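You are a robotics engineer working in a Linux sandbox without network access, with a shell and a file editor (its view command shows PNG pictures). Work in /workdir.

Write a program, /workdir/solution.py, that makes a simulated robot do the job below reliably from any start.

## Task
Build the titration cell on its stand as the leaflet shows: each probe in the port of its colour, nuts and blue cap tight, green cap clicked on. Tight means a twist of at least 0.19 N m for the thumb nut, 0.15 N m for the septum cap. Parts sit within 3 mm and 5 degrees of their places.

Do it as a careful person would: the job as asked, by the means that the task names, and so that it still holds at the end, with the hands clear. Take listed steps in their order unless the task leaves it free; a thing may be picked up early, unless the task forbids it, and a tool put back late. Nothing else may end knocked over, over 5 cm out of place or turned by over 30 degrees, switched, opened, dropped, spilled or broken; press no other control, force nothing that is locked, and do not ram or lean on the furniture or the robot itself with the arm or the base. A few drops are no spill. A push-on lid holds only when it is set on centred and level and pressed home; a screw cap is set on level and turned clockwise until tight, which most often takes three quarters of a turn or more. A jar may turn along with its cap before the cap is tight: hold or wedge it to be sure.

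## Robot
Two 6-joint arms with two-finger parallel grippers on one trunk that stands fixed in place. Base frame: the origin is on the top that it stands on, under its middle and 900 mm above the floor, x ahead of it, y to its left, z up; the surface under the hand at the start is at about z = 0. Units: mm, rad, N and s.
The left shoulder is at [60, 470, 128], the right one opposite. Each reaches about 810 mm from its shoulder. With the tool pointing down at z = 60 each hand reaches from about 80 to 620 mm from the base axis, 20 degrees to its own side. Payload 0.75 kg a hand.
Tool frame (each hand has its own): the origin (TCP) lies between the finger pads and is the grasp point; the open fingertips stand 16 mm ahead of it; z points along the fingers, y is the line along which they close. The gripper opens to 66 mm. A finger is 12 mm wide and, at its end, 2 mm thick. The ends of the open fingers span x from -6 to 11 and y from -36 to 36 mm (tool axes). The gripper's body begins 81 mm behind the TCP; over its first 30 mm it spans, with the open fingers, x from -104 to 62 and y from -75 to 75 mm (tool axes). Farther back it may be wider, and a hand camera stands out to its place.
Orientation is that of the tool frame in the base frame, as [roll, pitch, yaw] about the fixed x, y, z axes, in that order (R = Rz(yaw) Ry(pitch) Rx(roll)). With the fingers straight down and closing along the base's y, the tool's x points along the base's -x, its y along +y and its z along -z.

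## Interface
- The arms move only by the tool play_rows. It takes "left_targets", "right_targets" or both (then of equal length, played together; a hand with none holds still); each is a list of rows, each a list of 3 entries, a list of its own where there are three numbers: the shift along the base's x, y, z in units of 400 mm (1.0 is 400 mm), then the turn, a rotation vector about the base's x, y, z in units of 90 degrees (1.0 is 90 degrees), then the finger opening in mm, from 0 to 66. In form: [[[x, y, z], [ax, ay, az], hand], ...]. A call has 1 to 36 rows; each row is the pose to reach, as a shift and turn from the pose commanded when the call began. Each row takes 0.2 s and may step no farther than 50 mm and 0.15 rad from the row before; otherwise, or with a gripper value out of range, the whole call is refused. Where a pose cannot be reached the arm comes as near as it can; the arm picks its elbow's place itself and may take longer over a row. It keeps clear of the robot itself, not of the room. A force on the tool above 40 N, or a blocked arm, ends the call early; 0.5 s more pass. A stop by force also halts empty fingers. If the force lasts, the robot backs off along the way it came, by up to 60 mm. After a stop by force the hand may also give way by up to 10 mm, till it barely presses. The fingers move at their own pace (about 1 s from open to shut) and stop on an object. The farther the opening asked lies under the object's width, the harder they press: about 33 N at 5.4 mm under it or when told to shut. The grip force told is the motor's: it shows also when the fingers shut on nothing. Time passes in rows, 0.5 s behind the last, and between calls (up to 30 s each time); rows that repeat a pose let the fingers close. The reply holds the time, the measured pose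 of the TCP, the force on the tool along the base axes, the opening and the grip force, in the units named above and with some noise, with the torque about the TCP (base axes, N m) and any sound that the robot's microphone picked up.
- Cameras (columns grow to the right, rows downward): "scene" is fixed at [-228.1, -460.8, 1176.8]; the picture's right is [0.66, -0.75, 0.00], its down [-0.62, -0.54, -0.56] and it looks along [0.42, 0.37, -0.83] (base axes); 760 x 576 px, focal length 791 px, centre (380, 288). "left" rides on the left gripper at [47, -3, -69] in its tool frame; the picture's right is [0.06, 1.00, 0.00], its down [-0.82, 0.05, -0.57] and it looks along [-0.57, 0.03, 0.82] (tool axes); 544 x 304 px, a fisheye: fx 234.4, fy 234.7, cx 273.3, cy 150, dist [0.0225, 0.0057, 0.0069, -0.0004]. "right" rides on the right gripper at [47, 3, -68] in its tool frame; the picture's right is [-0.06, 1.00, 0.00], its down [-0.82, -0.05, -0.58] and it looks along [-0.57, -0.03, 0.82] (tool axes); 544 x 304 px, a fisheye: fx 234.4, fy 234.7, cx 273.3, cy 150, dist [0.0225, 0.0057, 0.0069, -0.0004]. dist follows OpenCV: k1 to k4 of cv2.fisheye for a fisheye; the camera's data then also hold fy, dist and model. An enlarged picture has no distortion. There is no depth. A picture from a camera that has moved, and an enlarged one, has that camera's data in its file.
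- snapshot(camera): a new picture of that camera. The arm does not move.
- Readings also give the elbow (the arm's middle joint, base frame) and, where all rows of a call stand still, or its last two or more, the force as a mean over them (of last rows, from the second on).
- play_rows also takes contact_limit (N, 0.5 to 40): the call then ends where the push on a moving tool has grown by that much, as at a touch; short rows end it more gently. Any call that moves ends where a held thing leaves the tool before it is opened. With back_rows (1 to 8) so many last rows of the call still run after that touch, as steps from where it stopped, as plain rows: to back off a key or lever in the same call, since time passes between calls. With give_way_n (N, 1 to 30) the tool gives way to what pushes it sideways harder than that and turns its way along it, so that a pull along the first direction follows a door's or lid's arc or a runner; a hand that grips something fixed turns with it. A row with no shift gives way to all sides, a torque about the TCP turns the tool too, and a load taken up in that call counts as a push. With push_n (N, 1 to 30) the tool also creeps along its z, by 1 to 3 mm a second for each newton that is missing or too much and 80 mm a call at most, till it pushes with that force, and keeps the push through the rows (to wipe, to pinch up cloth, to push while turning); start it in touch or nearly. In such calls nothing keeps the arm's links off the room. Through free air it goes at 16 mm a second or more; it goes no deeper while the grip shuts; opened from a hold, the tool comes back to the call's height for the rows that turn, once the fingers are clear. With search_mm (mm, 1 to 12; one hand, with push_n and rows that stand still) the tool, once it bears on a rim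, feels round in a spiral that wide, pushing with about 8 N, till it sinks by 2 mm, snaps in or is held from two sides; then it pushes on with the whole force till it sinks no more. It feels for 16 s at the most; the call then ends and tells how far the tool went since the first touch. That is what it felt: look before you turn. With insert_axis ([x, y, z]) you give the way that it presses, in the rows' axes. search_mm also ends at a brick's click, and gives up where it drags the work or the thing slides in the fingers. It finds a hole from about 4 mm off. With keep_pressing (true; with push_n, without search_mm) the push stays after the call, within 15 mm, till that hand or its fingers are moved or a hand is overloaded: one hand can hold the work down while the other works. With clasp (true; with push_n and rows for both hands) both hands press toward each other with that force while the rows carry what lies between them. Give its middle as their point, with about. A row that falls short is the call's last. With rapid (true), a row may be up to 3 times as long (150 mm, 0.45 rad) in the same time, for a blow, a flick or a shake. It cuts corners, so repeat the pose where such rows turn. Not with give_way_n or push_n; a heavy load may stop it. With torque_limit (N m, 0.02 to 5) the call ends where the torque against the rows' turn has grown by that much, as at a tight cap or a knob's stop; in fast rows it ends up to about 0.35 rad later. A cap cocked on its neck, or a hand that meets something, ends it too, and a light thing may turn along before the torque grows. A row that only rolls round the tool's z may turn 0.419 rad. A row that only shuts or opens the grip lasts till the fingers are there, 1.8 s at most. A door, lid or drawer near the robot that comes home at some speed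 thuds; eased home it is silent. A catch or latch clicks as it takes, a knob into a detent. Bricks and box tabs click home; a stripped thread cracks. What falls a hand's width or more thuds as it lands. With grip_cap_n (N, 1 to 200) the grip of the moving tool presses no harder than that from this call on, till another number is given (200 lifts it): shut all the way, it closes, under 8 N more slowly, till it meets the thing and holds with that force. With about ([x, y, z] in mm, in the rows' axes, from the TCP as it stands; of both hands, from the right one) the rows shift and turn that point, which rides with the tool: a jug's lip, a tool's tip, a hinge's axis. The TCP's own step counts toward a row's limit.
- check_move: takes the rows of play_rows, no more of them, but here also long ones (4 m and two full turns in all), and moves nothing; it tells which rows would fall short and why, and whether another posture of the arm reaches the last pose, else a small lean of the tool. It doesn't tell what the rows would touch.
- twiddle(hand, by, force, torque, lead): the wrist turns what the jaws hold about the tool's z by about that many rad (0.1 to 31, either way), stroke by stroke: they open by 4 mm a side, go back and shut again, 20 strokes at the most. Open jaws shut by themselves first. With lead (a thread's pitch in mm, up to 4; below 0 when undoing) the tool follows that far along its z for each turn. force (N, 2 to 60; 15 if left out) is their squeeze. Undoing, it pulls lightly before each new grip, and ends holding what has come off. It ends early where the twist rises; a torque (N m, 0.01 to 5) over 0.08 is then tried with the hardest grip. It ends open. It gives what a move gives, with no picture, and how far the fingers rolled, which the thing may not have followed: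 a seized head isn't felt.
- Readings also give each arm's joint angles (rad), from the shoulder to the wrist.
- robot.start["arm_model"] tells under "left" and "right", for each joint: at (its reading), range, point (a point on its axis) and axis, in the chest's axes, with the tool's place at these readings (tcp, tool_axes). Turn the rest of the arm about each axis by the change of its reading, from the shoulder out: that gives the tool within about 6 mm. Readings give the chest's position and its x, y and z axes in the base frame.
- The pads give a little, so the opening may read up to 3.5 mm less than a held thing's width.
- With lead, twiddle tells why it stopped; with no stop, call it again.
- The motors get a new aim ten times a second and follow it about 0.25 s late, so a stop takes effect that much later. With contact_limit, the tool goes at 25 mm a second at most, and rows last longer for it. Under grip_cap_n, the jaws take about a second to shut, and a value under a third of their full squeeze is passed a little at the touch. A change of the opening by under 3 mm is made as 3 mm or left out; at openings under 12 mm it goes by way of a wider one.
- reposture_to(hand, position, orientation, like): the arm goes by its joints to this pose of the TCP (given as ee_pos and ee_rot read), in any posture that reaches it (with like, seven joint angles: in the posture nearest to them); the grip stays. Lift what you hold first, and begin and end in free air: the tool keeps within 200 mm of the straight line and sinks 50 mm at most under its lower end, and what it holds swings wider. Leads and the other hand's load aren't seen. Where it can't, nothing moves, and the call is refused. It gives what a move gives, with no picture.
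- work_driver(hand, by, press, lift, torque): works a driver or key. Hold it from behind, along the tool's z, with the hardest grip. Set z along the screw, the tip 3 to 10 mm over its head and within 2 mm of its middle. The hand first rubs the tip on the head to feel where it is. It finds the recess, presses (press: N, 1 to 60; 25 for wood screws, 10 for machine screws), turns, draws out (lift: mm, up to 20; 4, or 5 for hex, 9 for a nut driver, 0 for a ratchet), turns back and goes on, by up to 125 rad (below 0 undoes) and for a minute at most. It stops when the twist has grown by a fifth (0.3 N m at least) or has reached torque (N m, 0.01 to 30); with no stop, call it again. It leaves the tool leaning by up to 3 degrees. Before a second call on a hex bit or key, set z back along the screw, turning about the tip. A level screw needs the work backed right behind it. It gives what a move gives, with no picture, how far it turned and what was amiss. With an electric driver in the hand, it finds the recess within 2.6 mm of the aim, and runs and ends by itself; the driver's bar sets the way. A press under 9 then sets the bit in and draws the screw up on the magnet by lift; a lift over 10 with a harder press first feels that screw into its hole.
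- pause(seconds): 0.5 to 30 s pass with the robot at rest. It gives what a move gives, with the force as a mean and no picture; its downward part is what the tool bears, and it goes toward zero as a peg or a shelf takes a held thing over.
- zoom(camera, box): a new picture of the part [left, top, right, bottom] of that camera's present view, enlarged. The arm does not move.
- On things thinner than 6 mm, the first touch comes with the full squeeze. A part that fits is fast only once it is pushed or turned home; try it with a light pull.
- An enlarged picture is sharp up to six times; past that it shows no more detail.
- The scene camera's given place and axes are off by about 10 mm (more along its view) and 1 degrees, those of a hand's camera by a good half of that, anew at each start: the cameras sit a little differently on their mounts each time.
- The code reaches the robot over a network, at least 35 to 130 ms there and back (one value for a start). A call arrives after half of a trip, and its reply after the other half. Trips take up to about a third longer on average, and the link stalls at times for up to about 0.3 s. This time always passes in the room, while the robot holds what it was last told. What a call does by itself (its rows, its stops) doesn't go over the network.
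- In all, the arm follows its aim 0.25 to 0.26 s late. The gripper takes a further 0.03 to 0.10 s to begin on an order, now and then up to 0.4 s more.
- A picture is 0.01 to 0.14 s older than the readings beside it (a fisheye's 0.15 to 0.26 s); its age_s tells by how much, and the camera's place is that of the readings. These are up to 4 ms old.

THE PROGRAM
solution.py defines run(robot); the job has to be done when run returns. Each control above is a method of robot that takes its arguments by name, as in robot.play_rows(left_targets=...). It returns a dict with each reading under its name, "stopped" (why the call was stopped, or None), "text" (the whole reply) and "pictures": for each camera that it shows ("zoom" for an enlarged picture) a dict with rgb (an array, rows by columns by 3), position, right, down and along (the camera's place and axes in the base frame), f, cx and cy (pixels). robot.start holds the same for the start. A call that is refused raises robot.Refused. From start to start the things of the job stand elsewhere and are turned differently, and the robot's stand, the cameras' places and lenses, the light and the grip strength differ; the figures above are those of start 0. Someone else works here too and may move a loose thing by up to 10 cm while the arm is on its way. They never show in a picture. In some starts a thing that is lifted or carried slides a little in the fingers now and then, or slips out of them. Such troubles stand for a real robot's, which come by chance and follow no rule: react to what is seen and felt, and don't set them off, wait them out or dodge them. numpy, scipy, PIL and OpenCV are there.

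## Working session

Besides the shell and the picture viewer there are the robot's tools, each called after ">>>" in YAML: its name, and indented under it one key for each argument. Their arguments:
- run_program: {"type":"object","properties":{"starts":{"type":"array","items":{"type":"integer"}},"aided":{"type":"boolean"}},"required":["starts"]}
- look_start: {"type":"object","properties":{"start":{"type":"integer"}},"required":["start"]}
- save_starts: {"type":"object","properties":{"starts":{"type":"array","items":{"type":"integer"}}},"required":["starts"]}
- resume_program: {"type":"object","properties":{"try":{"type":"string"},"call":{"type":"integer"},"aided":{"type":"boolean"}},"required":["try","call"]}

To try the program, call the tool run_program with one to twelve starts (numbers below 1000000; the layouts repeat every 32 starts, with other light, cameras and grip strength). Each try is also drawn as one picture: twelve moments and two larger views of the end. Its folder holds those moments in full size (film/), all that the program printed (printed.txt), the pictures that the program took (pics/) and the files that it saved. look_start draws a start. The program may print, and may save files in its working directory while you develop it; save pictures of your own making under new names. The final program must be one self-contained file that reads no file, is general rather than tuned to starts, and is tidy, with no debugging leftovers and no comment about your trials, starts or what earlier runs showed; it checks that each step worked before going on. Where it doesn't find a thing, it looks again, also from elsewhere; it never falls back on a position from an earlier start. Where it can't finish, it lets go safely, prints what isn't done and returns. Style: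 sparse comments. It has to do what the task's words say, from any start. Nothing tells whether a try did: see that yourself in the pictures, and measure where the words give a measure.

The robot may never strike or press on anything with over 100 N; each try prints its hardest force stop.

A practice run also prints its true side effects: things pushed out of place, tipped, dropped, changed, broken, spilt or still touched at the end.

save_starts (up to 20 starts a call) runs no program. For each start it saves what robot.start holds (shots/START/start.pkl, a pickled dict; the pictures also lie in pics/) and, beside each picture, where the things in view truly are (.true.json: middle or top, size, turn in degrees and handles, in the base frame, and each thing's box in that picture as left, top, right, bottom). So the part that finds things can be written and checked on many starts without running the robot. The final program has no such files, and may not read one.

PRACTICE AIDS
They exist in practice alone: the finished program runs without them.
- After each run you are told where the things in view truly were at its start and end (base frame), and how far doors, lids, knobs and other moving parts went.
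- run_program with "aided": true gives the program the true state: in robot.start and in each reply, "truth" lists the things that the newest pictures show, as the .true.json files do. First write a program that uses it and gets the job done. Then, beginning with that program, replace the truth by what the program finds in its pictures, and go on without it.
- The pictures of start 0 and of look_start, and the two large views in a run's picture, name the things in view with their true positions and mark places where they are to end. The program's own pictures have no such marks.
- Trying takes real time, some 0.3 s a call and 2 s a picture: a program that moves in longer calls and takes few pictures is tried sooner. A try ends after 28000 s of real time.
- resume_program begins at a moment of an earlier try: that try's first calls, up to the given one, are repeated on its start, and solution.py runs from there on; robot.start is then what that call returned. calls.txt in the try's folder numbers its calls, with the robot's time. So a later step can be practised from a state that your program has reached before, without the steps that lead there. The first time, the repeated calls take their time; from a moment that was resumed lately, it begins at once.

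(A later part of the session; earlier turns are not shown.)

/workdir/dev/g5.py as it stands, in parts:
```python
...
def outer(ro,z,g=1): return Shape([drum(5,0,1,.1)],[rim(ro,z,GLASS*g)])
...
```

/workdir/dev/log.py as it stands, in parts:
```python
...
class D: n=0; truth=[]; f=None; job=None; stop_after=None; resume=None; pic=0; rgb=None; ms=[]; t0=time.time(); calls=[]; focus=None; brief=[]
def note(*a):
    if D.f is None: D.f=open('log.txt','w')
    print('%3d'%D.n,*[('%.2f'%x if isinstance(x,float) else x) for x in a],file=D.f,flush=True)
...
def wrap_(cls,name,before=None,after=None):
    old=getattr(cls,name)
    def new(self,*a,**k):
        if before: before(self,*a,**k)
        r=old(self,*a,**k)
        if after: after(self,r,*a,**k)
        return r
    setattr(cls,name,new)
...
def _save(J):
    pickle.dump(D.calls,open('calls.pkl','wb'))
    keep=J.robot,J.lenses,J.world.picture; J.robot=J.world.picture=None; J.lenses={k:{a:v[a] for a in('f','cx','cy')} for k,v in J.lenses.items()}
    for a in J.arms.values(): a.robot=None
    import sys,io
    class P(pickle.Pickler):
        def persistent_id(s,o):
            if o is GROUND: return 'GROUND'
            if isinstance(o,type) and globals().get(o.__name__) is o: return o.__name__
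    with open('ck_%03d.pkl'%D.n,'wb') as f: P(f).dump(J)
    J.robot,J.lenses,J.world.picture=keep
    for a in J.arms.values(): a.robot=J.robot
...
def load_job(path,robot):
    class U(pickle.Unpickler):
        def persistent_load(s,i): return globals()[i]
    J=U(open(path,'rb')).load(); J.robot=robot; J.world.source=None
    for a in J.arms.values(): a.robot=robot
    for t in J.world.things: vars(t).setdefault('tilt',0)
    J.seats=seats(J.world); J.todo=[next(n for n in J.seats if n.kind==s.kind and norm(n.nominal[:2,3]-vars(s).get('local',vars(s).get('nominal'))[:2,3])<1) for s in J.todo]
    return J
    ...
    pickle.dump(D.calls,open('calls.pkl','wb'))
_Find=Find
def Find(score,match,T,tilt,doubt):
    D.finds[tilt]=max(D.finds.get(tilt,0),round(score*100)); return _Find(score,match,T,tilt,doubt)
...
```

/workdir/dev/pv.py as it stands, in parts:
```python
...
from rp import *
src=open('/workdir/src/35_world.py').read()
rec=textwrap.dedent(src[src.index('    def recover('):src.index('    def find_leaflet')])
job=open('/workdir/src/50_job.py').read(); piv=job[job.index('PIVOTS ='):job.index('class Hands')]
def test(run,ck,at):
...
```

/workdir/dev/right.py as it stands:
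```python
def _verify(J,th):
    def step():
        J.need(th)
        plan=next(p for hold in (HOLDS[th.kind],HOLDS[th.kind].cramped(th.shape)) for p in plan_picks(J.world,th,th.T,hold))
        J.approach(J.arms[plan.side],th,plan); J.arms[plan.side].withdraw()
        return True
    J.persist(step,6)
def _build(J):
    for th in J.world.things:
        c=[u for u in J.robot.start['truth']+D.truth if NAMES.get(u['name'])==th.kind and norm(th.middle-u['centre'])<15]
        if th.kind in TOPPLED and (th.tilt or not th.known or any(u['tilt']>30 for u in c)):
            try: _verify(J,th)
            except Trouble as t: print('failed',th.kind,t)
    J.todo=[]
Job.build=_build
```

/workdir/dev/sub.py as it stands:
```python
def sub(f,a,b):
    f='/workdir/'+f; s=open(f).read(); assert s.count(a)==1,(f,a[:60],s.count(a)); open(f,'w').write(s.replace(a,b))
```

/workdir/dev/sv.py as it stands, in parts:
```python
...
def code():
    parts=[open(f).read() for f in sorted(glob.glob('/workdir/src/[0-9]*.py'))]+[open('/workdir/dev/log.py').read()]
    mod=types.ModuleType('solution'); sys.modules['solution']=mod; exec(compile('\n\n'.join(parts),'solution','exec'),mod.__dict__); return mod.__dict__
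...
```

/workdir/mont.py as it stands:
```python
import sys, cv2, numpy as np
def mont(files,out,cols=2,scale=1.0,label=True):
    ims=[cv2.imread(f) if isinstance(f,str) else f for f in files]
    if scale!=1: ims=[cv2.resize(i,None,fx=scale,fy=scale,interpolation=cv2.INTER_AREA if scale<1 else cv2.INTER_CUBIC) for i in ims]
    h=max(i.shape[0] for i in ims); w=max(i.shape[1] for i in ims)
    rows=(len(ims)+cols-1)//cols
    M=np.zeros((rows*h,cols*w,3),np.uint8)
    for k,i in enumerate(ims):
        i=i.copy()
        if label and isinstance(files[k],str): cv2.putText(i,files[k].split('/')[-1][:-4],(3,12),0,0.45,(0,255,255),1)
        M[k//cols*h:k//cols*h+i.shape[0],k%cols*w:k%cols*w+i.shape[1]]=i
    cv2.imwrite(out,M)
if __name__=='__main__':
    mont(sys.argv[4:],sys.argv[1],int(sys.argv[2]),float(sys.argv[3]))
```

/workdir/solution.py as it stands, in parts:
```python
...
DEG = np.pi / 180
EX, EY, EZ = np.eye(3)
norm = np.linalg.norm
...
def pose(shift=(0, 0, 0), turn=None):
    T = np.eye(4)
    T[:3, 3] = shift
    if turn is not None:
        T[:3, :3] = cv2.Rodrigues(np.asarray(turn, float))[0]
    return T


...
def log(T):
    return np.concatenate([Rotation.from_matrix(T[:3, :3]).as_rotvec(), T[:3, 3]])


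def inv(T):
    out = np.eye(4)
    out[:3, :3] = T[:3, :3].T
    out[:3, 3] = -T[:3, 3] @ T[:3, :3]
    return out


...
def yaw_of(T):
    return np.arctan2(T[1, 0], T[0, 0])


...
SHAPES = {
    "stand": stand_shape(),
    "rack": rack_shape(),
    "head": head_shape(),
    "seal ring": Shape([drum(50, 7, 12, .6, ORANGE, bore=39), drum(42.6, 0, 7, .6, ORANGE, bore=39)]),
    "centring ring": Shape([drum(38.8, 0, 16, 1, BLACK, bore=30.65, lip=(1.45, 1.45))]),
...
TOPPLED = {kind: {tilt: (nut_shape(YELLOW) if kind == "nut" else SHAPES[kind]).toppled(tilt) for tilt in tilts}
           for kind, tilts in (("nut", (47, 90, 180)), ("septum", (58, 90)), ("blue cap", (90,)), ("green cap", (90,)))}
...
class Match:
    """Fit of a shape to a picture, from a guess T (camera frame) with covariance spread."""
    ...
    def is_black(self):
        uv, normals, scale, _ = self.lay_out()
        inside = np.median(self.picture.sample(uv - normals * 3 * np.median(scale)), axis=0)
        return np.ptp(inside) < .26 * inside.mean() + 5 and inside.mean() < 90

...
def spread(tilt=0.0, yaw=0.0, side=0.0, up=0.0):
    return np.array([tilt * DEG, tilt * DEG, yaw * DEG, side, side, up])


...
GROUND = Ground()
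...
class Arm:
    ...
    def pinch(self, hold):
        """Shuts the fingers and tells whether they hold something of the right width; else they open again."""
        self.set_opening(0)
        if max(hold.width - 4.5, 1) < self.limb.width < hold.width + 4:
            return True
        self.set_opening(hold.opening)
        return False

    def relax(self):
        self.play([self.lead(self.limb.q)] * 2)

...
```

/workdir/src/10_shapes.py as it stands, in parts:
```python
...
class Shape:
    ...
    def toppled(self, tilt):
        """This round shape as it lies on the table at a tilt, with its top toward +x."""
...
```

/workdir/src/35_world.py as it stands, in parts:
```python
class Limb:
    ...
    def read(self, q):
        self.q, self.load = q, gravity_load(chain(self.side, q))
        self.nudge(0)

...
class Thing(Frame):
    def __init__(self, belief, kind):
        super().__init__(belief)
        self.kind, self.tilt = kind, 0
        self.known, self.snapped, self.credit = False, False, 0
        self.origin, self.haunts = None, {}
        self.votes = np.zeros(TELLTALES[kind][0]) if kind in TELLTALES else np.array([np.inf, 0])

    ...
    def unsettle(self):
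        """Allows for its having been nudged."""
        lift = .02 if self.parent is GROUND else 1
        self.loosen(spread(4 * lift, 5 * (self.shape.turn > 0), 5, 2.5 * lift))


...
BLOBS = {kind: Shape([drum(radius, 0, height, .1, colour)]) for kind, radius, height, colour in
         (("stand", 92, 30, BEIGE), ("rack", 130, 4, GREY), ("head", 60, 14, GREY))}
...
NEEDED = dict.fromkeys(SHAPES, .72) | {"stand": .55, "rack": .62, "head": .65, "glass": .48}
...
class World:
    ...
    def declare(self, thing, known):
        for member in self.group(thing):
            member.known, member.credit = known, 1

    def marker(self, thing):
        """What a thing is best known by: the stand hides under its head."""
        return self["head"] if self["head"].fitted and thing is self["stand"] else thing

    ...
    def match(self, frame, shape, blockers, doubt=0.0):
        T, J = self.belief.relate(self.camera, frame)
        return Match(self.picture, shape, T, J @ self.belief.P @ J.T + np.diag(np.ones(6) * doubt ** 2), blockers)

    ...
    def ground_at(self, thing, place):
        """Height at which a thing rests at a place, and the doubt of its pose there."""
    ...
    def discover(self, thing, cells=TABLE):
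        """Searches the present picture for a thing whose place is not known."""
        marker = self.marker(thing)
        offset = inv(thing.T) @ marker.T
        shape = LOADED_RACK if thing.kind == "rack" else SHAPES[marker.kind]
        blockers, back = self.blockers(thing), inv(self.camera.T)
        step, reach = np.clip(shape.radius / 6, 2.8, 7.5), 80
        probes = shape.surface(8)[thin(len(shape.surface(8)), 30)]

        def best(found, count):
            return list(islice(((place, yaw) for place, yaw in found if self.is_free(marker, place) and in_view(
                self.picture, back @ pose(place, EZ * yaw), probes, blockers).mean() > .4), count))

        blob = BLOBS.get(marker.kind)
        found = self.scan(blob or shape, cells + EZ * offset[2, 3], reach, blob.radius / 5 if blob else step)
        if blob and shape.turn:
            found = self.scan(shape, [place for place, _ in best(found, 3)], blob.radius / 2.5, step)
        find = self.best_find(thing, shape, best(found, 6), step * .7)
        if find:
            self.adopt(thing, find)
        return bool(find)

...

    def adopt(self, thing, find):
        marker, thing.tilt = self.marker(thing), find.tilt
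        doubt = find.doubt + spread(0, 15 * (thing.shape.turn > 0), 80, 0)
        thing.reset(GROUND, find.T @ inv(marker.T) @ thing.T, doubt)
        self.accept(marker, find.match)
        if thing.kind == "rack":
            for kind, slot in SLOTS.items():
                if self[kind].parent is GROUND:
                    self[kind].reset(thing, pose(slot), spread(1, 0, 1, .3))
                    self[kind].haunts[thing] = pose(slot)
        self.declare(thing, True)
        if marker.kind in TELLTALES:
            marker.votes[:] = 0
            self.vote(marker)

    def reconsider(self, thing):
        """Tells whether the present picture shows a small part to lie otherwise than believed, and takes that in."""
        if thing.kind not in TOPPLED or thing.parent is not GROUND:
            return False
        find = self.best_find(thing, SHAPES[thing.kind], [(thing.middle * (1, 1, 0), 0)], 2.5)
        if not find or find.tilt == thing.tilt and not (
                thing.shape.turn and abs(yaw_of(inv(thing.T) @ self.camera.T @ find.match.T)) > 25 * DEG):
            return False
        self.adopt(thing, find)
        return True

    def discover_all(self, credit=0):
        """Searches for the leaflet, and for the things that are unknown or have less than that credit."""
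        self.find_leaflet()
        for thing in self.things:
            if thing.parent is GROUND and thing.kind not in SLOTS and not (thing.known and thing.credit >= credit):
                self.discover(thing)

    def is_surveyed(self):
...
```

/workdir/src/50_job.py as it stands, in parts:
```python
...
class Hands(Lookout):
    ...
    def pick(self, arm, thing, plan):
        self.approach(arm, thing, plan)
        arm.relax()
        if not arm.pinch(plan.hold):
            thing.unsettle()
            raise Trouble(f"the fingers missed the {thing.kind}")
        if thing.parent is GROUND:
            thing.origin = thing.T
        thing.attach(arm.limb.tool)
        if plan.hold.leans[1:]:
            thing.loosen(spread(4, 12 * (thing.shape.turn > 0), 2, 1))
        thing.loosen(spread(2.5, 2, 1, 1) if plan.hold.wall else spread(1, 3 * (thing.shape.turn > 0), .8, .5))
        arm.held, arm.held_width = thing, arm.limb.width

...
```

```bash
cd /workdir; for s in 27 123 155 20; do echo == $s; grep -E "RIGHT|rests|trouble|LETGO|PICK|FIND|tilt[1-9]" runs/043_start$s/log.txt | cut -c1-200; done; cat src/20_vision.py
```

```text
== 27
  5 ADOPT nut tilt 0 yaw 1 [ 231. -333.   10.] true [ 221. -319.   10.] tilt47 z[-8.0, 28.0] est-true [  9.7 -14.5   0. ]
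  5 found nut [ 230.7  -333.48   10.01] true [ 221. -319.   10.] tilt47 z[-8.0, 28.0] est-true [  9.7 -14.5   0. ]
  5    rests nut {0: 58, 47: 63, 90: 78, 180: 34}
  5 ADOPT nut tilt 90 yaw 176 [ 220. -194.   13.] true [ 208. -190.   12.] tilt90 z[-5.0, 29.0] est-true [12.  -3.8  1.2]
  5 found nut [ 219.99 -193.84   13.2 ] true [ 208. -190.   12.] tilt90 z[-5.0, 29.0] est-true [12.  -3.8  1.2]
 38 PICK nut right slope 0 [ 221. -319.   10.]
 41       nut true [ 221. -319.   10.] tilt47 z[-8.0, 28.0] est-true [-0.4 -0.1 -0.7] | stand e [ 4.4 -0.2  0.4]
 41    rests nut {0: 69, 47: 90, 90: 31, 180: 45}
 41 ADOPT nut tilt 47 yaw -178 [ 221. -319.   14.] true [ 221. -319.   10.] tilt47 z[-8.0, 28.0] est-true [-0.5  0.4  3.9]
 41 trouble the nut does not lie as it seemed to
 41 RIGHT nut 47 [ 221. -319.   14.]
 41 PICK nut right slope -18 [ 221. -319.   14.]
 43       nut true [ 221. -319.   10.] tilt47 z[-8.0, 28.0] est-true [-0.5  1.   3.1] | stand e [ 4.3 -0.1  0.4]
 43    rests nut {0: 60, 47: 66, 90: 53, 180: 39}
 45       nut true [ 221. -319.   10.] tilt47 z[-8.0, 28.0] est-true [-0.5  0.9  3.1] | stand e [ 4.3 -0.1  0.4]
 45    rests nut {0: 63, 47: 71, 90: 56, 180: 41}
 51 LETGO [ 517.  -528.7   64.2] hand tilt 28 [-0.1   0.83  0.86 -0.05  1.93 -0.11]
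 54 RIGHTED nut 0 [ 517. -529.    8.]
 54 PICK nut right slope 0 [ 517. -529.    8.]
 57    rests nut {0: 85, 47: 60, 90: 27, 180: 50}
 59    rests nut {0: 87, 47: 62, 90: 32, 180: 53}
 61 RIGHT nut 90 [ 211. -189.   13.]
 61 PICK nut right slope -12 [ 211. -189.   13.]
 64       nut true [ 208. -190.   12.] tilt90 z[-5.0, 29.0] est-true [2.9 1.2 0.7] | stand true [4.6 0.1 0.4]
 64    rests nut {0: 55, 47: 49, 90: 88, 180: 32}
 66       nut true [ 208. -190.   12.] tilt90 z[-5.0, 29.0] est-true [2.9 1.2 0.7] | stand true [4.6 0.1 0.4]
 66    rests nut {0: 55, 47: 48, 90: 89, 180: 33}
 72 LETGO [ 485.3 -637.1   62.3] hand tilt 38 [-0.19  0.79  1.01 -0.43  1.85 -0.72]
 75 RIGHTED nut 47 [ 484. -638.   13.]
 75 RIGHT nut 47 [ 484. -638.   13.]
 75 PICK nut right slope -18 [ 484. -638.   13.]
 78       nut true [ 484. -637.   10.] tilt47 z[-8.0, 28.0] est-true [-1.1 -2.1  2.8] | stand true [4.5 0.2 0.4]
 78    rests nut {0: 70, 47: 76, 90: 32, 180: 44}
 80       nut true [ 484. -637.   10.] tilt47 z[-8.0, 28.0] est-true [-1.1 -2.1  2.8] | stand true [4.5 0.2 0.4]
 80    rests nut {0: 54, 47: 63, 90: 30, 180: 37}
 85 LETGO [ 483.1 -640.1   63.4] hand tilt 28 [-0.36  0.82  0.9  -0.05  1.91 -0.1 ]
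 88 RIGHTED nut 0 [ 484. -640.    8.]
 88 PICK nut right slope 0 [ 484. -640.    8.]
== 123
  5    rests nut {0: 80, 47: 82, 90: 85, 180: 43}
  5 ADOPT nut tilt 90 yaw 164 [ 230. -316.   14.] true [ 221. -319.   10.] tilt47 z[-8.0, 28.0] est-true [8.6 3.1 4.3]
  5 found nut [ 229.6 -315.9   14.3] true [ 221. -319.   10.] tilt47 z[-8.0, 28.0] est-true [8.6 3.1 4.3]
  5    rests nut {0: 67, 47: 68, 90: 72, 180: 33}
  5 ADOPT nut tilt 90 yaw 177 [ 223. -187.   13.] true [ 208. -190.   12.] tilt90 z[-5.0, 29.0] est-true [14.7  3.   1.2]
  5 found nut [ 222.68 -187.04   13.2 ] true [ 208. -190.   12.] tilt90 z[-5.0, 29.0] est-true [14.7  3.   1.2]
  7    rests nut {0: 52, 47: 60, 90: 83, 180: 36}
  7 ADOPT nut tilt 90 yaw 180 [ 219. -189.   13.] true [ 208. -190.   12.] tilt90 z[-5.0, 29.0] est-true [11.4  1.   1.2]
  7 found nut [ 219.43 -189.     13.2 ] true [ 208. -190.   12.] tilt90 z[-5.0, 29.0] est-true [11.4  1.   1.2]
 38 RIGHT nut 90 [ 226. -319.   12.]
 38 PICK nut right slope -30 [ 226. -319.   12.]
 41       nut true [ 221. -319.   10.] tilt47 z[-8.0, 28.0] est-true [4.8 0.5 1.9] | stand true [6.5 0.3 0.1]
 41    rests nut {0: 78, 47: 79, 90: 40, 180: 51}
 41 ADOPT nut tilt 47 yaw 179 [ 223. -318.   14.] true [ 221. -319.   10.] tilt47 z[-8.0, 28.0] est-true [2.  1.4 3.7]
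 41 trouble the nut does not lie as it seemed to
 41 RIGHT nut 47 [ 223. -318.   14.]
 41 PICK nut right slope -18 [ 223. -318.   14.]
 43       nut true [ 221. -319.   10.] tilt47 z[-8.0, 28.0] est-true [1.7 1.  3.6] | stand true [6.4 0.1 0.1]
 43    rests nut {0: 69, 47: 73, 90: 43, 180: 38}
 45       nut true [ 221. -319.   10.] tilt47 z[-8.0, 28.0] est-true [1.7 1.  3.4] | stand true [6.4 0.1 0.1]
 45    rests nut {0: 65, 47: 66, 90: 51, 180: 43}
 52 LETGO [ 516.2 -527.1   64.2] hand tilt 28 [-0.1   0.83  0.87 -0.05  1.92 -0.11]
 55 RIGHTED nut 0 [ 516. -526.    8.]
 55 PICK nut right slope 0 [ 516. -526.    8.]
 60    rests nut {0: 86, 47: 65, 90: 33, 180: 37}
 62 RIGHT nut 90 [ 213. -190.   13.]
 62 PICK nut right slope -18 [ 213. -190.   13.]
 65       nut true [ 208. -190.   12.] tilt90 z[-5.0, 29.0] est-true [5.1 0.6 0.8] | stand true [6.4 0.3 0.1]
 65    rests nut {0: 51, 47: 42, 90: 89, 180: 25}
 67       nut true [ 208. -190.   12.] tilt90 z[-5.0, 29.0] est-true [5.1 0.7 0.8] | stand true [6.3 0.3 0.1]
 67    rests nut {0: 55, 47: 51, 90: 88, 180: 35}
 73 LETGO [ 486.7 -638.1   60.9] hand tilt 40 [-0.18  0.82  0.97 -0.45  1.88 -0.72]
 76 RIGHTED nut 47 [ 485. -639.   13.]
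 76 RIGHT nut 47 [ 485. -639.   13.]
 76 PICK nut right slope -18 [ 485. -639.   13.]
 79       nut true [ 484. -636.   10.] tilt47 z[-8.0, 28.0] est-true [-0.9 -3.6  2.8] | stand true [6.3 0.4 0.1]
 79    rests nut {0: 62, 47: 73, 90: 31, 180: 35}
 81       nut true [ 484. -636.   10.] tilt47 z[-8.0, 28.0] est-true [-1.  -3.6  2.8] | stand true [6.3 0.4 0.1]
 81    rests nut {0: 61, 47: 67, 90: 33, 180: 34}
 86 LETGO [ 483.4 -640.7   62.2] hand tilt 28 [-0.36  0.82  0.89 -0.05  1.91 -0.1 ]
 89 RIGHTED nut 0 [ 483. -641.    8.]
 89 PICK nut right slope 0 [ 483. -641.    8.]
== 155
  6    rests blue cap {0: 73, 90: 73}
  6    rests nut {0: 71, 47: 78, 90: 70, 180: 48}
  6 ADOPT nut tilt 47 yaw 120 [ 236. -183.   13.] true [ 208. -190.   12.] tilt90 z[-5.0, 29.0] est-true [27.9  6.9  0.8]
  6 found nut [ 235.86 -183.06   12.82] true [ 208. -190.   12.] tilt90 z[-5.0, 29.0] est-true [27.9  6.9  0.8]
 20    rests nut {0: 74, 47: 86, 90: 70, 180: 45}
 20 ADOPT nut tilt 47 yaw 166 [ 227. -317.   14.] true [ 221. -319.   10.] tilt47 z[-8.0, 28.0] est-true [6.2 1.7 3.8]
 20 found nut [ 227.22 -317.31   13.8 ] true [ 221. -319.   10.] tilt47 z[-8.0, 28.0] est-true [6.2 1.7 3.8]
 26    rests nut {0: 39, 47: 55, 90: 78, 180: 15}
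 26 ADOPT nut tilt 90 yaw -179 [ 213. -193.   15.] true [ 208. -190.   12.] tilt90 z[-5.0, 29.0] est-true [ 4.7 -3.2  2.6]
 26 found nut [ 212.67 -193.15   14.62] true [ 208. -190.   12.] tilt90 z[-5.0, 29.0] est-true [ 4.7 -3.2  2.6]
 65 RIGHT blue cap 90 [ 490. -233.   15.]
 65 PICK blue cap right slope -36 [ 490. -233.   15.]
 67    rests blue cap {0: 3, 90: 0}
 68    rests blue cap {0: 3, 90: 0}
 69    rests blue cap {0: 1, 90: 0}
 70 FIND blue cap
 71 trouble the blue cap was not where it had been
 71 PICK blue cap right slope 0 [ 516. -181.   11.]
 74    rests blue cap {0: 88, 90: 23}
 78 RIGHT nut 90 [ 212. -190.   11.]
 78 PICK nut right slope -18 [ 212. -190.   11.]
 80       nut true [ 208. -190.   12.] tilt90 z[-5.0, 29.0] est-true [ 4.   0.  -0.8] | stand e [ 5.1 -0.7  0.7]
 80    rests nut {0: 54, 47: 44, 90: 89, 180: 27}
 82       nut true [ 208. -190.   12.] tilt90 z[-5.0, 29.0] est-true [ 4.   0.  -0.8] | stand e [ 5.1 -0.7  0.7]
 82    rests nut {0: 50, 47: 42, 90: 89, 180: 22}
 89 LETGO [ 517.  -526.3   60.5] hand tilt 39 [ 0.07  0.82  0.97 -0.45  1.87 -0.74]
 92 RIGHTED nut 47 [ 515. -528.   13.]
 92 RIGHT nut 47 [ 515. -528.   13.]
 92 PICK nut right slope -18 [ 515. -528.   13.]
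 95       nut true [ 514. -526.   10.] tilt47 z[-8.0, 28.0] est-true [ 1.1 -3.8  2.8] | stand e [ 5.1 -0.3  0.7]
 95    rests nut {0: 59, 47: 78, 90: 31, 180: 33}
 97       nut true [ 514. -526.   10.] tilt47 z[-8.0, 28.0] est-true [ 1.1 -3.8  2.8] | stand e [ 5.1 -0.3  0.7]
 97    rests nut {0: 63, 47: 63, 90: 29, 180: 39}
102 LETGO [ 517.7 -529.2   62.3] hand tilt 28 [-0.1   0.84  0.85 -0.05  1.93 -0.11]
105 RIGHTED nut 0 [ 518. -529.    8.]
105 PICK nut right slope 0 [ 518. -529.    8.]
112 RIGHT nut 47 [ 222. -318.   12.]
112 PICK nut right slope -18 [ 222. -318.   12.]
115       nut true [ 221. -319.   10.] tilt47 z[-8.0, 28.0] est-true [1.4 0.5 1.7] | stand e [ 5.2 -0.3  0.7]
115    rests nut {0: 56, 47: 86, 90: 40, 180: 33}
117       nut true [ 221. -319.   10.] tilt47 z[-8.0, 28.0] est-true [1.4 0.5 1.6] | stand e [ 5.3 -0.3  0.7]
117    rests nut {0: 56, 47: 86, 90: 43, 180: 35}
123 LETGO [ 482.8 -639.7   61.9] hand tilt 28 [-0.41  0.17  1.97  0.12  0.52 -0.23]
126 RIGHTED nut 0 [ 484. -638.    8.]
126 PICK nut right slope 0 [ 484. -638.    8.]
129    rests nut {0: 88, 47: 57, 90: 22, 180: 49}
131    rests nut {0: 84, 47: 61, 90: 27, 180: 33}
== 20
  7    rests nut {0: 79, 47: 67, 90: 63, 180: 48}
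  8 ADOPT septum tilt 0 yaw 0 [426.  15.   9.] true [412.  10.   8.] tilt58 z[-7.0, 23.0] est-true [13.9  5.   0.5]
  8 found septum [425.93  15.01   8.54] true [412.  10.   8.] tilt58 z[-7.0, 23.0] est-true [13.9  5.   0.5]
 40 PICK septum right slope 0 [416.   7.   8.]
 43       septum true [412.  10.   8.] tilt58 z[-7.0, 23.0] est-true [ 4.2 -3.1 -0.4] | stand e [ 5.3 -1.6  0.1]
 43    rests septum {0: 81, 58: 92, 90: 54}
 43 ADOPT septum tilt 58 yaw -82 [416.   8.  10.] true [412.  10.   8.] tilt58 z[-7.0, 23.0] est-true [ 4.  -1.8  1.9]
 43 trouble the septum does not lie as it seemed to
 43 RIGHT septum 58 [416.   8.  10.]
 43 PICK septum right slope -24 [416.   8.  10.]
 45       septum true [412.  10.   8.] tilt58 z[-7.0, 23.0] est-true [ 3.8 -1.6  1.9] | stand e [ 5.  -1.5  0.1]
 45    rests septum {0: 86, 58: 92, 90: 59}
 47       septum true [412.  10.   8.] tilt58 z[-7.0, 23.0] est-true [ 4.1 -1.8  1.7] | stand e [ 5.3 -1.6  0.1]
 47    rests septum {0: 74, 58: 92, 90: 61}
 53 LETGO [ 515.8 -527.9   60. ] hand tilt 34 [ 0.    0.85  0.89 -0.3   1.92 -0.55]
 56 RIGHTED septum 0 [ 516. -528.    7.]
 56 PICK septum right slope 0 [ 516. -528.    7.]
# ---------------------------------------------------------------- pictures

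def balance_of(rgb):
    """Gains that turn the table, the most common bright surface, grey."""
    pixels = cv2.blur(rgb, (5, 5))[::4, ::4].reshape(-1, 3).astype(float) + 1
    level = pixels.mean(1)
    pixels = pixels[(level > np.percentile(level, 55)) & (pixels.max(1) < 252)]
    return 1 / np.median(pixels / pixels.mean(1, keepdims=True), axis=0)


class Picture:
    def __init__(self, data, balance):
        axes = np.array([data["right"], data["down"], data["along"]]).T
        self.stated = pose(data["position"], Rotation.from_matrix(axes).as_rotvec())
        self.f = data["f"]
        self.centre = np.array([data["cx"], data["cy"]]) - .5
        self.size = np.array(data["rgb"].shape[1::-1])
        image = data["rgb"].astype(np.float32) * balance.astype(np.float32)
        self.levels = [cv2.GaussianBlur(image, (0, 0), .6)]
        for _ in range(4):
            self.levels.append(cv2.pyrDown(self.levels[-1]))

    def pixel(self, points):
        return points[..., :2] / np.maximum(points[..., 2:], 1) * self.f + self.centre

    def inside(self, uv, border=3):
        return ((uv > border) & (uv < self.size - border)).all(-1)

    def sample(self, uv, level=0):
        grid = (uv.reshape(len(uv), -1, 2) / 2 ** level).astype(np.float32, copy=False)
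        out = cv2.remap(self.levels[level], grid, None, cv2.INTER_LINEAR,
                        borderMode=cv2.BORDER_REPLICATE)
        return out.reshape(*uv.shape[:-1], 3)

    def project(self, T, points, normals):
        """Pixels, outward picture normals and pixels per mm of edge points."""
        points, normals = carry(T, points), (normals @ T[:3, :3].T)[:, :2]
        length = np.maximum(norm(normals, axis=1), 1e-6)
        return self.pixel(points), normals / length[:, None], self.f / np.maximum(points[:, 2], 1) / length

    def support(self, uv, normals, colours, gap, reverse=-1.0):
        """How clearly (-1 to 1) each edge shows at each of its places uv[edge, place]."""
        level = int(np.clip(np.log2(gap), 0, 4))
        across = (normals[:, None] * gap).astype(np.float32)
        inner, outer = self.sample(uv - across, level), self.sample(uv + across, level)
        step = ((inner - outer) @ colours[:, :, None].astype(np.float32))[..., 0]
        step = np.clip(step / (2 * (inner[..., 1] + outer[..., 1]) + 40), -1, 1)
        return np.maximum(step, -reverse * step)

    def find_edges(self, uv, normals, colours, reach, reverse):
        """Offsets along the normals to the best edges, and their strengths."""
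        offsets = np.arange(-reach - 2, reach + 2.1, .5)
        line = uv[:, None] + normals[:, None] * offsets[:, None]
        along = normals[:, None, ::-1] * (1, -1)
        profile = sum(self.sample(line + along * k) for k in (-1.2, 0, 1.2)) / 3
        step = ((profile[:, :-4] - profile[:, 4:]) @ colours[:, :, None])[..., 0]
        step = np.maximum(step, -reverse * step) / (2 * profile.mean((1, 2))[:, None] + 20)
        left, middle, right = step[:, :-2], step[:, 1:-1], step[:, 2:]
        offsets = offsets[3:-3]
        strength = np.where((middle >= left) & (middle > right), middle, 0).clip(0)
        best = np.arange(len(uv)), (np.sqrt(strength) * np.exp(-.7 * (offsets / reach) ** 2)).argmax(1)
        bend = np.minimum(left - 2 * middle + right, -1e-9)[best]
        return offsets[best[1]] + np.clip(.25 * (left - right)[best] / bend, -.5, .5), strength[best]


def in_view(picture, T, points, blockers):
    """Which points of a thing at T (camera frame) show in the picture."""
    points = carry(T, points)
    seen = picture.inside(picture.pixel(points)) & (points[:, 2] > 15)
    length = dot(points, points)

    def passes(body, place, grow):
        middle = carry(place, body.middle)
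        miss = points * np.clip(points @ middle / length, 0, 1)[:, None] - middle
        return seen & (dot(miss, miss) < (body.radius + grow) ** 2)

    for shape, place, grow in blockers:
        if seen.any() and passes(shape, place, grow).any():
            back = inv(place)
            for solid in shape.solids:
                near = passes(solid, place, grow)
                if near.any():
                    seen[near] = ~solid.hides(carry(back, points[near]), back[:3, 3], grow)
    return seen


class Match:
    """Fit of a shape to a picture, from a guess T (camera frame) with covariance spread."""

    def __init__(self, picture, shape, T, spread, blockers):
        self.picture, self.shape, self.guess, self.blockers = picture, shape, T, blockers
        self.spread = spread + np.diag([1e-10] * 3 + [1e-6] * 3)
        self.prior = np.linalg.inv(self.spread)
        self.twist, self.info = np.zeros(6), np.zeros((6, 6))
        self.score = self.shown = self.count = self.surprise = 0
        if not self.gather():
            return
        reach = self.shift()
        for k in range(6):
            if k in (0, 3) and not self.gather():
                return
            self.refine(max(1.5, reach * .62 ** k))
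        self.score, self.surprise = self.fits.mean(), self.twist @ self.prior @ self.twist

    @property
    def T(self):
        return self.guess @ exp(self.twist)

    def gather(self):
        edges = self.shape.outline(inv(self.T)[:3, 3], 260)
        seen = in_view(self.picture, self.T, edges[0], self.blockers)
        self.points, self.normals, self.colours = (e[seen] for e in edges)
        self.count, self.shown = seen.sum(), seen.sum() / max(len(seen), 1)
        return self.count >= 12

    def lay_out(self):
        uv, normals, scale = self.picture.project(self.T, self.points, self.normals)
        return uv, normals, scale, np.c_[cross(self.points, self.normals), self.normals] * scale[:, None]

    def is_black(self):
        uv, normals, scale, _ = self.lay_out()
        inside = np.median(self.picture.sample(uv - normals * 3 * np.median(scale)), axis=0)
        return np.ptp(inside) < .26 * inside.mean() + 5 and inside.mean() < 90

    def shift(self):
        """Slides the outline over the picture, in several sizes or turns if these are in doubt.
        Returns how far its edges may still be off."""
        uv, normals, _, J = self.lay_out()
        slide = np.linalg.solve(normals.T @ normals + np.eye(2) * .01, normals.T @ J)
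        root = np.linalg.cholesky(self.spread)
        _, doubts, modes = np.linalg.svd((J - normals @ slide) @ root / np.sqrt(len(J)), full_matrices=False)
        count = min(int(doubts[0] / 1.5), 4)
        mode = root @ modes[0] * (count > 0)
        doubts[0] /= 2 * count + 1
        reach, spread = np.clip(2.5 * norm(doubts), 2.5, 9), self.spread - np.outer(mode, mode) * .9
        cover = slide @ spread @ slide.T + np.eye(2) * .5
        span = np.minimum(3.5 * np.sqrt(np.diag(cover)), 110)
        if span.max() < 5 and not count:
            return max(reach, span.max())
        gap = np.clip(span.max() / 14, 1.3, min(4, np.ptp(uv, axis=0).max() / 7 + 1.3))
        gap = max(gap, doubts[0]) if count else gap
        steps = [np.arange(-(s // gap), s // gap + 1) * gap for s in span]
        grid = np.stack(np.meshgrid(*steps), -1).reshape(-1, 2)
        i, weight, best = thin(len(uv), 70), np.linalg.inv(cover), -np.inf
        for k in np.arange(-count, count + 1) * 2.8 / (count + .5):
            uv, normals, _ = self.picture.project(self.guess @ exp(mode * k), self.points[i], self.normals[i])
            score = self.picture.support(uv[:, None] + grid, normals, self.colours[i], gap, self.shape.reverse).mean(0)
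            score -= .008 * (dot(grid @ weight, grid) + k * k)
            if score.max() > best:
                best, self.twist = score.max(), mode * k + spread @ slide.T @ weight @ grid[score.argmax()]
        return max(reach, 1.5 * gap)

    def refine(self, reach):
        uv, normals, scale, J = self.lay_out()
        offset, strength = self.picture.find_edges(uv, normals, self.colours, reach, self.shape.reverse)
        noise = np.hypot(max(.25, reach / 6), .1 * scale)
        trust = np.clip(strength, 0, 1) * (strength > .3) / noise ** 2 * min(1, 24 / len(uv))
        # A seventh unknown takes up that edges show a little outside or inside their places.
        J = np.c_[J, np.hypot(.2, .08 * scale)]
        prior = np.eye(7)
        prior[:6, :6] = self.prior
        step = np.zeros(7)
        for k in range(5):
            miss = offset - J @ step
            weight = trust / (1 + (miss / np.maximum(2 * noise, reach / (k + 1))) ** 2) ** 2
            H = J.T @ (J * weight[:, None])
            step = np.linalg.solve(H + prior, J.T @ (weight * offset) - prior[:, :6] @ self.twist)
        self.twist = self.twist + step[:6]
        self.info = H[:6, :6] - np.outer(H[6, :6], H[6, :6]) / (H[6, 6] + 1)
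        self.fits = np.clip(strength / .7, 0, 1) * (abs(offset - J @ step) < np.maximum(.8, .4 * scale))
```

```bash
cd /workdir/dev; ls ../tmp | head -80; ls ../runs | grep -E "^03[678]" | tr '\n' ' '; cd ..; python mont.py tmp/m.png 3 0.7 runs/043_start116/ov/043.jpg runs/043_start116/ov/046.jpg runs/043_start116/ov/048.jpg runs/043_start116/ov/050.jpg runs/043_start116/ov/052.jpg
```

```text
a.png
a.txt
a0.png
a1.png
a10.png
a17.png
a3.png
a4.png
b.png
b.txt
c.png
c.txt
cx2.txt
d1.txt
d2.txt
ed.py
ed1.py
fail_15.png
g.txt
l10.txt
l12.txt
l16.txt
l8.txt
lags.pkl
leaflet.png
leaflet.txt
m.png
m0.png
m1.png
m2.png
m3.png
m4.png
mH.png
o1.txt
o2.txt
p1a.txt
p1b.txt
pa.txt
pb.txt
s19.png
s19.txt
s2a.txt
s2b.txt
s35.png
s35.txt
s77a.png
s77b.png
solution_039.py
src_016
src_018
src_022
src_025
src_031
src_032
src_033
src_034
src_037
src_038
src_039
src_v1
st15.pkl
sv1.txt
sv2.txt
036_start11 036_start16 036_start19 036_start2 036_start35 036_start37 036_start42 036_start46 036_start47 036_start49 036_start50 036_start8 037_start64 037_start65 037_start67 037_start68 037_start70 037_start71 037_start73 037_start76 037_start77 037_start79 037_start81 037_start82 038_start100 038_start66 038_start69 038_start72 038_start74 038_start75 038_start76 038_start78 038_start80 038_start82 038_start83 038_start99 
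```

View /workdir/tmp/m.png

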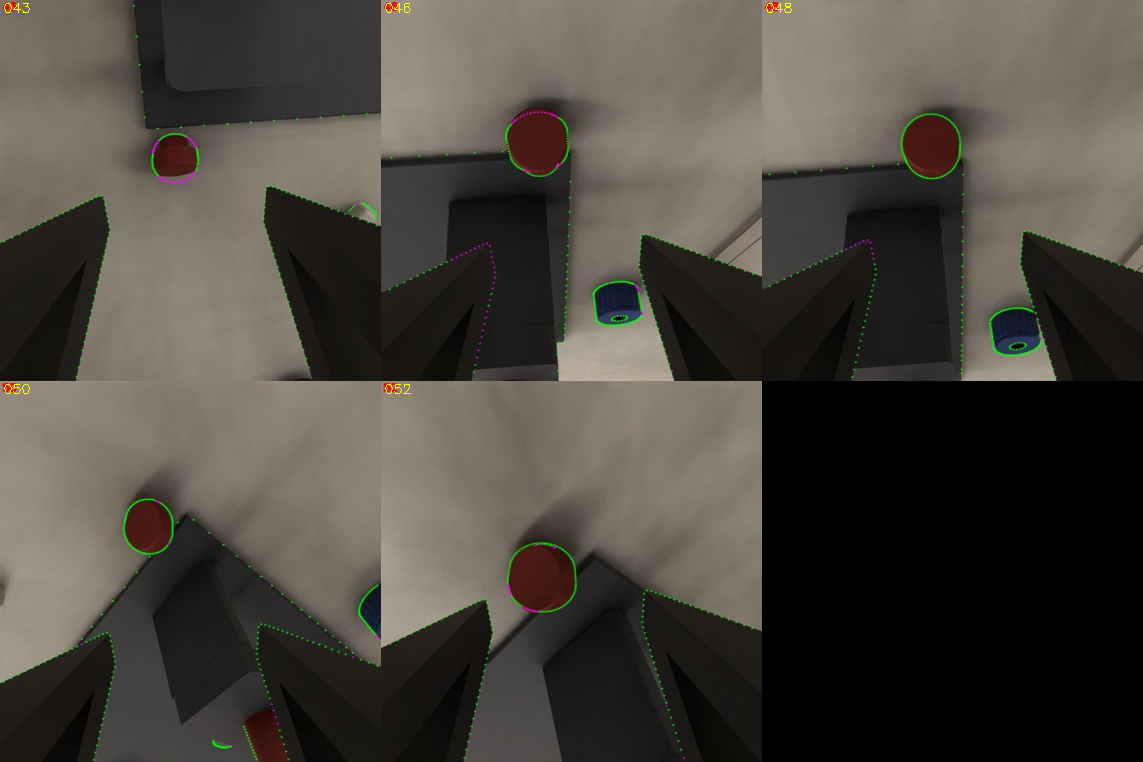

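```bash
cd /workdir/dev; (timeout 560 python rc.py 038_start100 038_start66 038_start69 038_start72 038_start74 038_start75 037_start64 037_start65 037_start67 037_start68 037_start70 037_start71 > ../tmp/rc1.txt 2>&1 &) ; timeout 560 python rc.py 038_start76 038_start78 038_start80 038_start82 038_start83 038_start99 037_start73 037_start76 037_start77 037_start79 037_start81 037_start82 > ../tmp/rc2.txt 2>&1; sleep 5; wc -l ../tmp/rc?.txt; head -5 ../tmp/rc1.txt
```

```text
  66 ../tmp/rc1.txt
  79 ../tmp/rc2.txt
 145 total
038_start100 285 nut shown 1.00 {0: 90, 47: 63, 90: 37, 180: 54} 0.3s 
038_start100 287 nut shown 1.00 {0: 97, 47: 56, 90: 55, 180: 55} 0.3s 
038_start100 347 nut shown 1.00 {0: 85, 47: 64, 90: 66, 180: 52} 0.4s 
038_start100 349 nut shown 1.00 {0: 94, 47: 54, 90: 59, 180: 53} 0.4s 
038_start100 437 nut shown 1.00 {0: 94, 47: 62, 90: 46, 180: 58} 0.3s 
```

```bash
cd /workdir/dev; cat ../tmp/rc?.txt | grep -v shown | head -20; python - <<'E'
import re,ast,collections
rows=collections.defaultdict(list)
for f in ('rc1','rc2'):
    for l in open('/workdir/tmp/%s.txt'%f):
        m=re.match(r'(\S+) (\d+) (.*) shown (\S+) (\{.*\})',l)
        if m:
            d=ast.literal_eval(m[5]); rows[m[3]].append((d[0]-max(v for k,v in d.items() if k)-8,d[0],m[1],m[2],m[4]))
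for k,v in rows.items():
    v.sort(); print(k,len(v),v[:6])
E
```

```text
Traceback (most recent call last):
  File "/workdir/dev/rc.py", line 28, in <module>
    try: replay(RUN,int(n),lambda *a:None,ends[0],patch)
         ~~~~~~^^^^^^^^^^^^^^^^^^^^^^^^^^^^^^^^^^^^^^^^^
  File "/workdir/dev/rp.py", line 19, in replay
    if patch: patch(ns)
              ~~~~~^^^^
  File "/workdir/dev/rc.py", line 8, in patch
    exec(piece('15_parts.py','def nut_shape','def drying'),ns); exec(piece('15_parts.py','TOPPLED =','# What a hand'),ns)
                                                                ~~~~^^^^^^^^^^^^^^^^^^^^^^^^^^^^^^^^^^^^^^^^^^^^^^^^^^^^^
  File "<string>", line 1, in <module>
  File "<string>", line 2, in nut_shape
NameError: name 'SOOT' is not defined. Did you mean: 'FOOT'?
Traceback (most recent call last):
  File "/workdir/dev/rc.py", line 28, in <module>
    try: replay(RUN,int(n),lambda *a:None,ends[0],patch)
         ~~~~~~^^^^^^^^^^^^^^^^^^^^^^^^^^^^^^^^^^^^^^^^^
  File "/workdir/dev/rp.py", line 19, in replay
    if patch: patch(ns)
              ~~~~~^^^^
nut 76 [(-25, 11, '038_start75', '246', '1.00'), (-20, 14, '038_start75', '245', '1.00'), (-20, 16, '038_start75', '247', '1.00'), (-3, 65, '038_start76', '194', '1.00'), (-1, 76, '038_start74', '219', '1.00'), (2, 65, '038_start78', '241', '1.00')]
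septum 22 [(5, 96, '038_start100', '607', '1.00'), (5, 98, '038_start74', '487', '1.00'), (7, 100, '038_start75', '575', '1.00'), (9, 97, '038_start83', '555', '1.00'), (9, 98, '038_start78', '466', '1.00'), (10, 100, '038_start66', '494', '1.00')]
blue cap 22 [(28, 83, '038_start74', '514', '1.00'), (29, 88, '038_start80', '505', '1.00'), (30, 85, '038_start100', '634', '1.00'), (30, 89, '038_start80', '507', '1.00'), (35, 95, '038_start75', '625', '0.82'), (35, 100, '038_start69', '554', '0.70')]
green cap 23 [(6, 77, '038_start72', '705', '0.47'), (6, 81, '038_start100', '867', '0.52'), (13, 87, '038_start82', '686', '0.58'), (30, 96, '038_start83', '747', '1.00'), (30, 98, '038_start80', '670', '1.00'), (30, 100, '038_start80', '672', '1.00')]
```

```bash
cd /workdir/dev; cat > ../tmp/ed.py <<'E'
from sub import sub
sub('src/35_world.py','''        self.kind, self.tilt = kind, 0
''','''        self.kind, self.tilt, self.tilt_votes = kind, 0, {}
''')
sub('src/35_world.py','''            member.known, member.credit = known, 1
''','''            member.known, member.credit, member.tilt_votes = known, 1, {}
''')
s=open('/workdir/src/35_world.py').read()
a=s.index('        find = self.best_find(thing, shape, best(found, 6), step * .7)'); b=s.index('    def adopt(')
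s=s[:a]+'''        places = best(found, 6)
        for shapes, count, margin in (({0: shape}, 6, 0), (TOPPLED.get(thing.kind, {}), 3, .08)):
            finds = [self.best_find(thing, tilt, shapes[tilt], *place, step * .7)
                     for tilt in shapes for place in places[:count]]
            finds = [find for find in finds if find.score > NEEDED[marker.kind] + margin]
            if finds:
                self.adopt(thing, max(finds, key=lambda find: find.score))
                return True
        return False

    def best_find(self, thing, tilt, shape, place, yaw, side):
        """The best match of a thing that rests within about side of a place: upright, or toppled to any side."""
        kind, blockers, back = self.marker(thing).kind, self.blockers(thing), inv(self.camera.T)
        height, doubt = self.ground_at(thing, place)

        def suppose(turn):
            T = pose(place + EZ * height, EZ * turn)
            ray = inv(back @ T)[:3, 3] * .02
            wide = np.diag((doubt + spread(1, (12 if tilt else 5) * (shape.turn > 0), side, 1)) ** 2)
            wide[3:, 3:] += np.outer(ray, ray)
            match = Match(self.picture, shape, back @ T, wide, blockers)
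            likely = (match.score and match.surprise < 40 and norm(match.twist[:2]) < 20 * DEG
                      and (kind not in ("nut", "centring ring") or match.is_black()))
            score = match.score * min(1, match.shown + (.5 if kind in BLOBS else .3))
            return Find(score * likely, match, T, tilt, doubt)

        turns = np.arange(0, shape.turn + 1e-3, 33 * DEG) if tilt else [yaw]
        return max(map(suppose, turns), key=lambda find: find.score)

'''+s[b:]
a=s.index('    def reconsider('); b=s.index('    def discover_all(')
s=s[:a]+'''    def reconsider(self, thing):
        """Adds up how well close pictures show a small part upright or toppled. Tells whether that changes its pose."""
        if thing.kind not in TOPPLED or thing.parent is not GROUND:
            return False
        finds = [self.best_find(thing, tilt, shape, thing.middle * (1, 1, 0), 0, 2.5)
                 for tilt, shape in ({0: SHAPES[thing.kind]} | TOPPLED[thing.kind]).items()]
        if max(find.score for find in finds) < NEEDED[thing.kind]:
            return False
        votes = {find.tilt: thing.tilt_votes.get(find.tilt, 0) + find.score - .05 * (find.tilt > 0) for find in finds}
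        find = max(finds, key=lambda find: votes[find.tilt])
        turned = thing.shape.turn and abs(yaw_of(inv(thing.T) @ self.camera.T @ find.match.T)) > 25 * DEG
        changed = find.score > NEEDED[thing.kind] + .05 * (find.tilt > 0) and (find.tilt != thing.tilt or turned)
        if changed:
            self.adopt(thing, find)
        thing.tilt_votes = votes
        return changed

'''+s[b:]
open('/workdir/src/35_world.py','w').write(s)
sub('src/50_job.py','''        arm.relax()
        if not arm.pinch(plan.hold):
            thing.unsettle()''','''        arm.relax()
        thing.tilt_votes = {}
        if not arm.pinch(plan.hold):
            thing.unsettle()''')
s=open('/workdir/dev/log.py').read()
a=s.index('_Find=Find'); b=s.index('import sys\n',a)
s=s[:a]+'''D.finds={}
wrap_(World,'best_find',after=lambda W,r,th,tilt,*a:D.finds.update({tilt:round(r.score*100)}))
wrap_(World,'reconsider',before=lambda W,*a:setattr(D,'finds',{}),after=lambda W,r,th:D.finds and note('   rests',th.kind,D.finds,{k:round(v*100) for k,v in th.tilt_votes.items()}))
'''+s[b:]
s=s.replace("vars(t).setdefault('tilt',0)","vars(t).setdefault('tilt',0); vars(t).setdefault('tilt_votes',{})")
open('/workdir/dev/log.py','w').write(s)
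E
PYTHONPATH=. python ../tmp/ed.py; cd ..; awk 'length>120{print FILENAME": "FNR}' src/*; python dev/build.py log.py right.py; python -m py_compile solution.py; grep -n "def toppled" -A16 src/10_shapes.py
```

```text
138:    def toppled(self, tilt):
139-        """This round shape as it lies on the table at a tilt, with its top toward +x."""
140-        T = rot(EY * tilt * DEG) @ pose(-self.middle)
141-        T[2, 3] -= carry(T, self.corners)[:, 2].min()
142-        solids, edges = [Solid(carry(T, solid.corners)) for solid in self.solids], self.edges.copy()
143-        for solid, upright in zip(solids, self.solids):
144-            solid.colour = upright.colour
145-        edges[:, 0], edges[:, 1:5] = carry(T, edges[:, 0]), edges[:, 1:5] @ T[:3, :3].T
146-        return Shape(solids, [edges], 2 * np.pi * (tilt < 180))
147-
148-    def outline(self, eye, most):
149-        """Visible edge points, the normals of their planes of sight, their colour steps."""
150-        point, along, out, n1, n2, colour = self.edges.transpose(1, 0, 2)
151-        sight = unit(eye - point)
152-        keep = np.flatnonzero(dot(n1, sight) * dot(n2, sight) < 0)
153-        length = np.cumsum(norm(cross(along[keep], sight[keep]), axis=1))
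154-        keep = keep[np.unique(np.searchsorted(length, np.linspace(0, length[-1:].sum(), most)[1:-1]))] \
```

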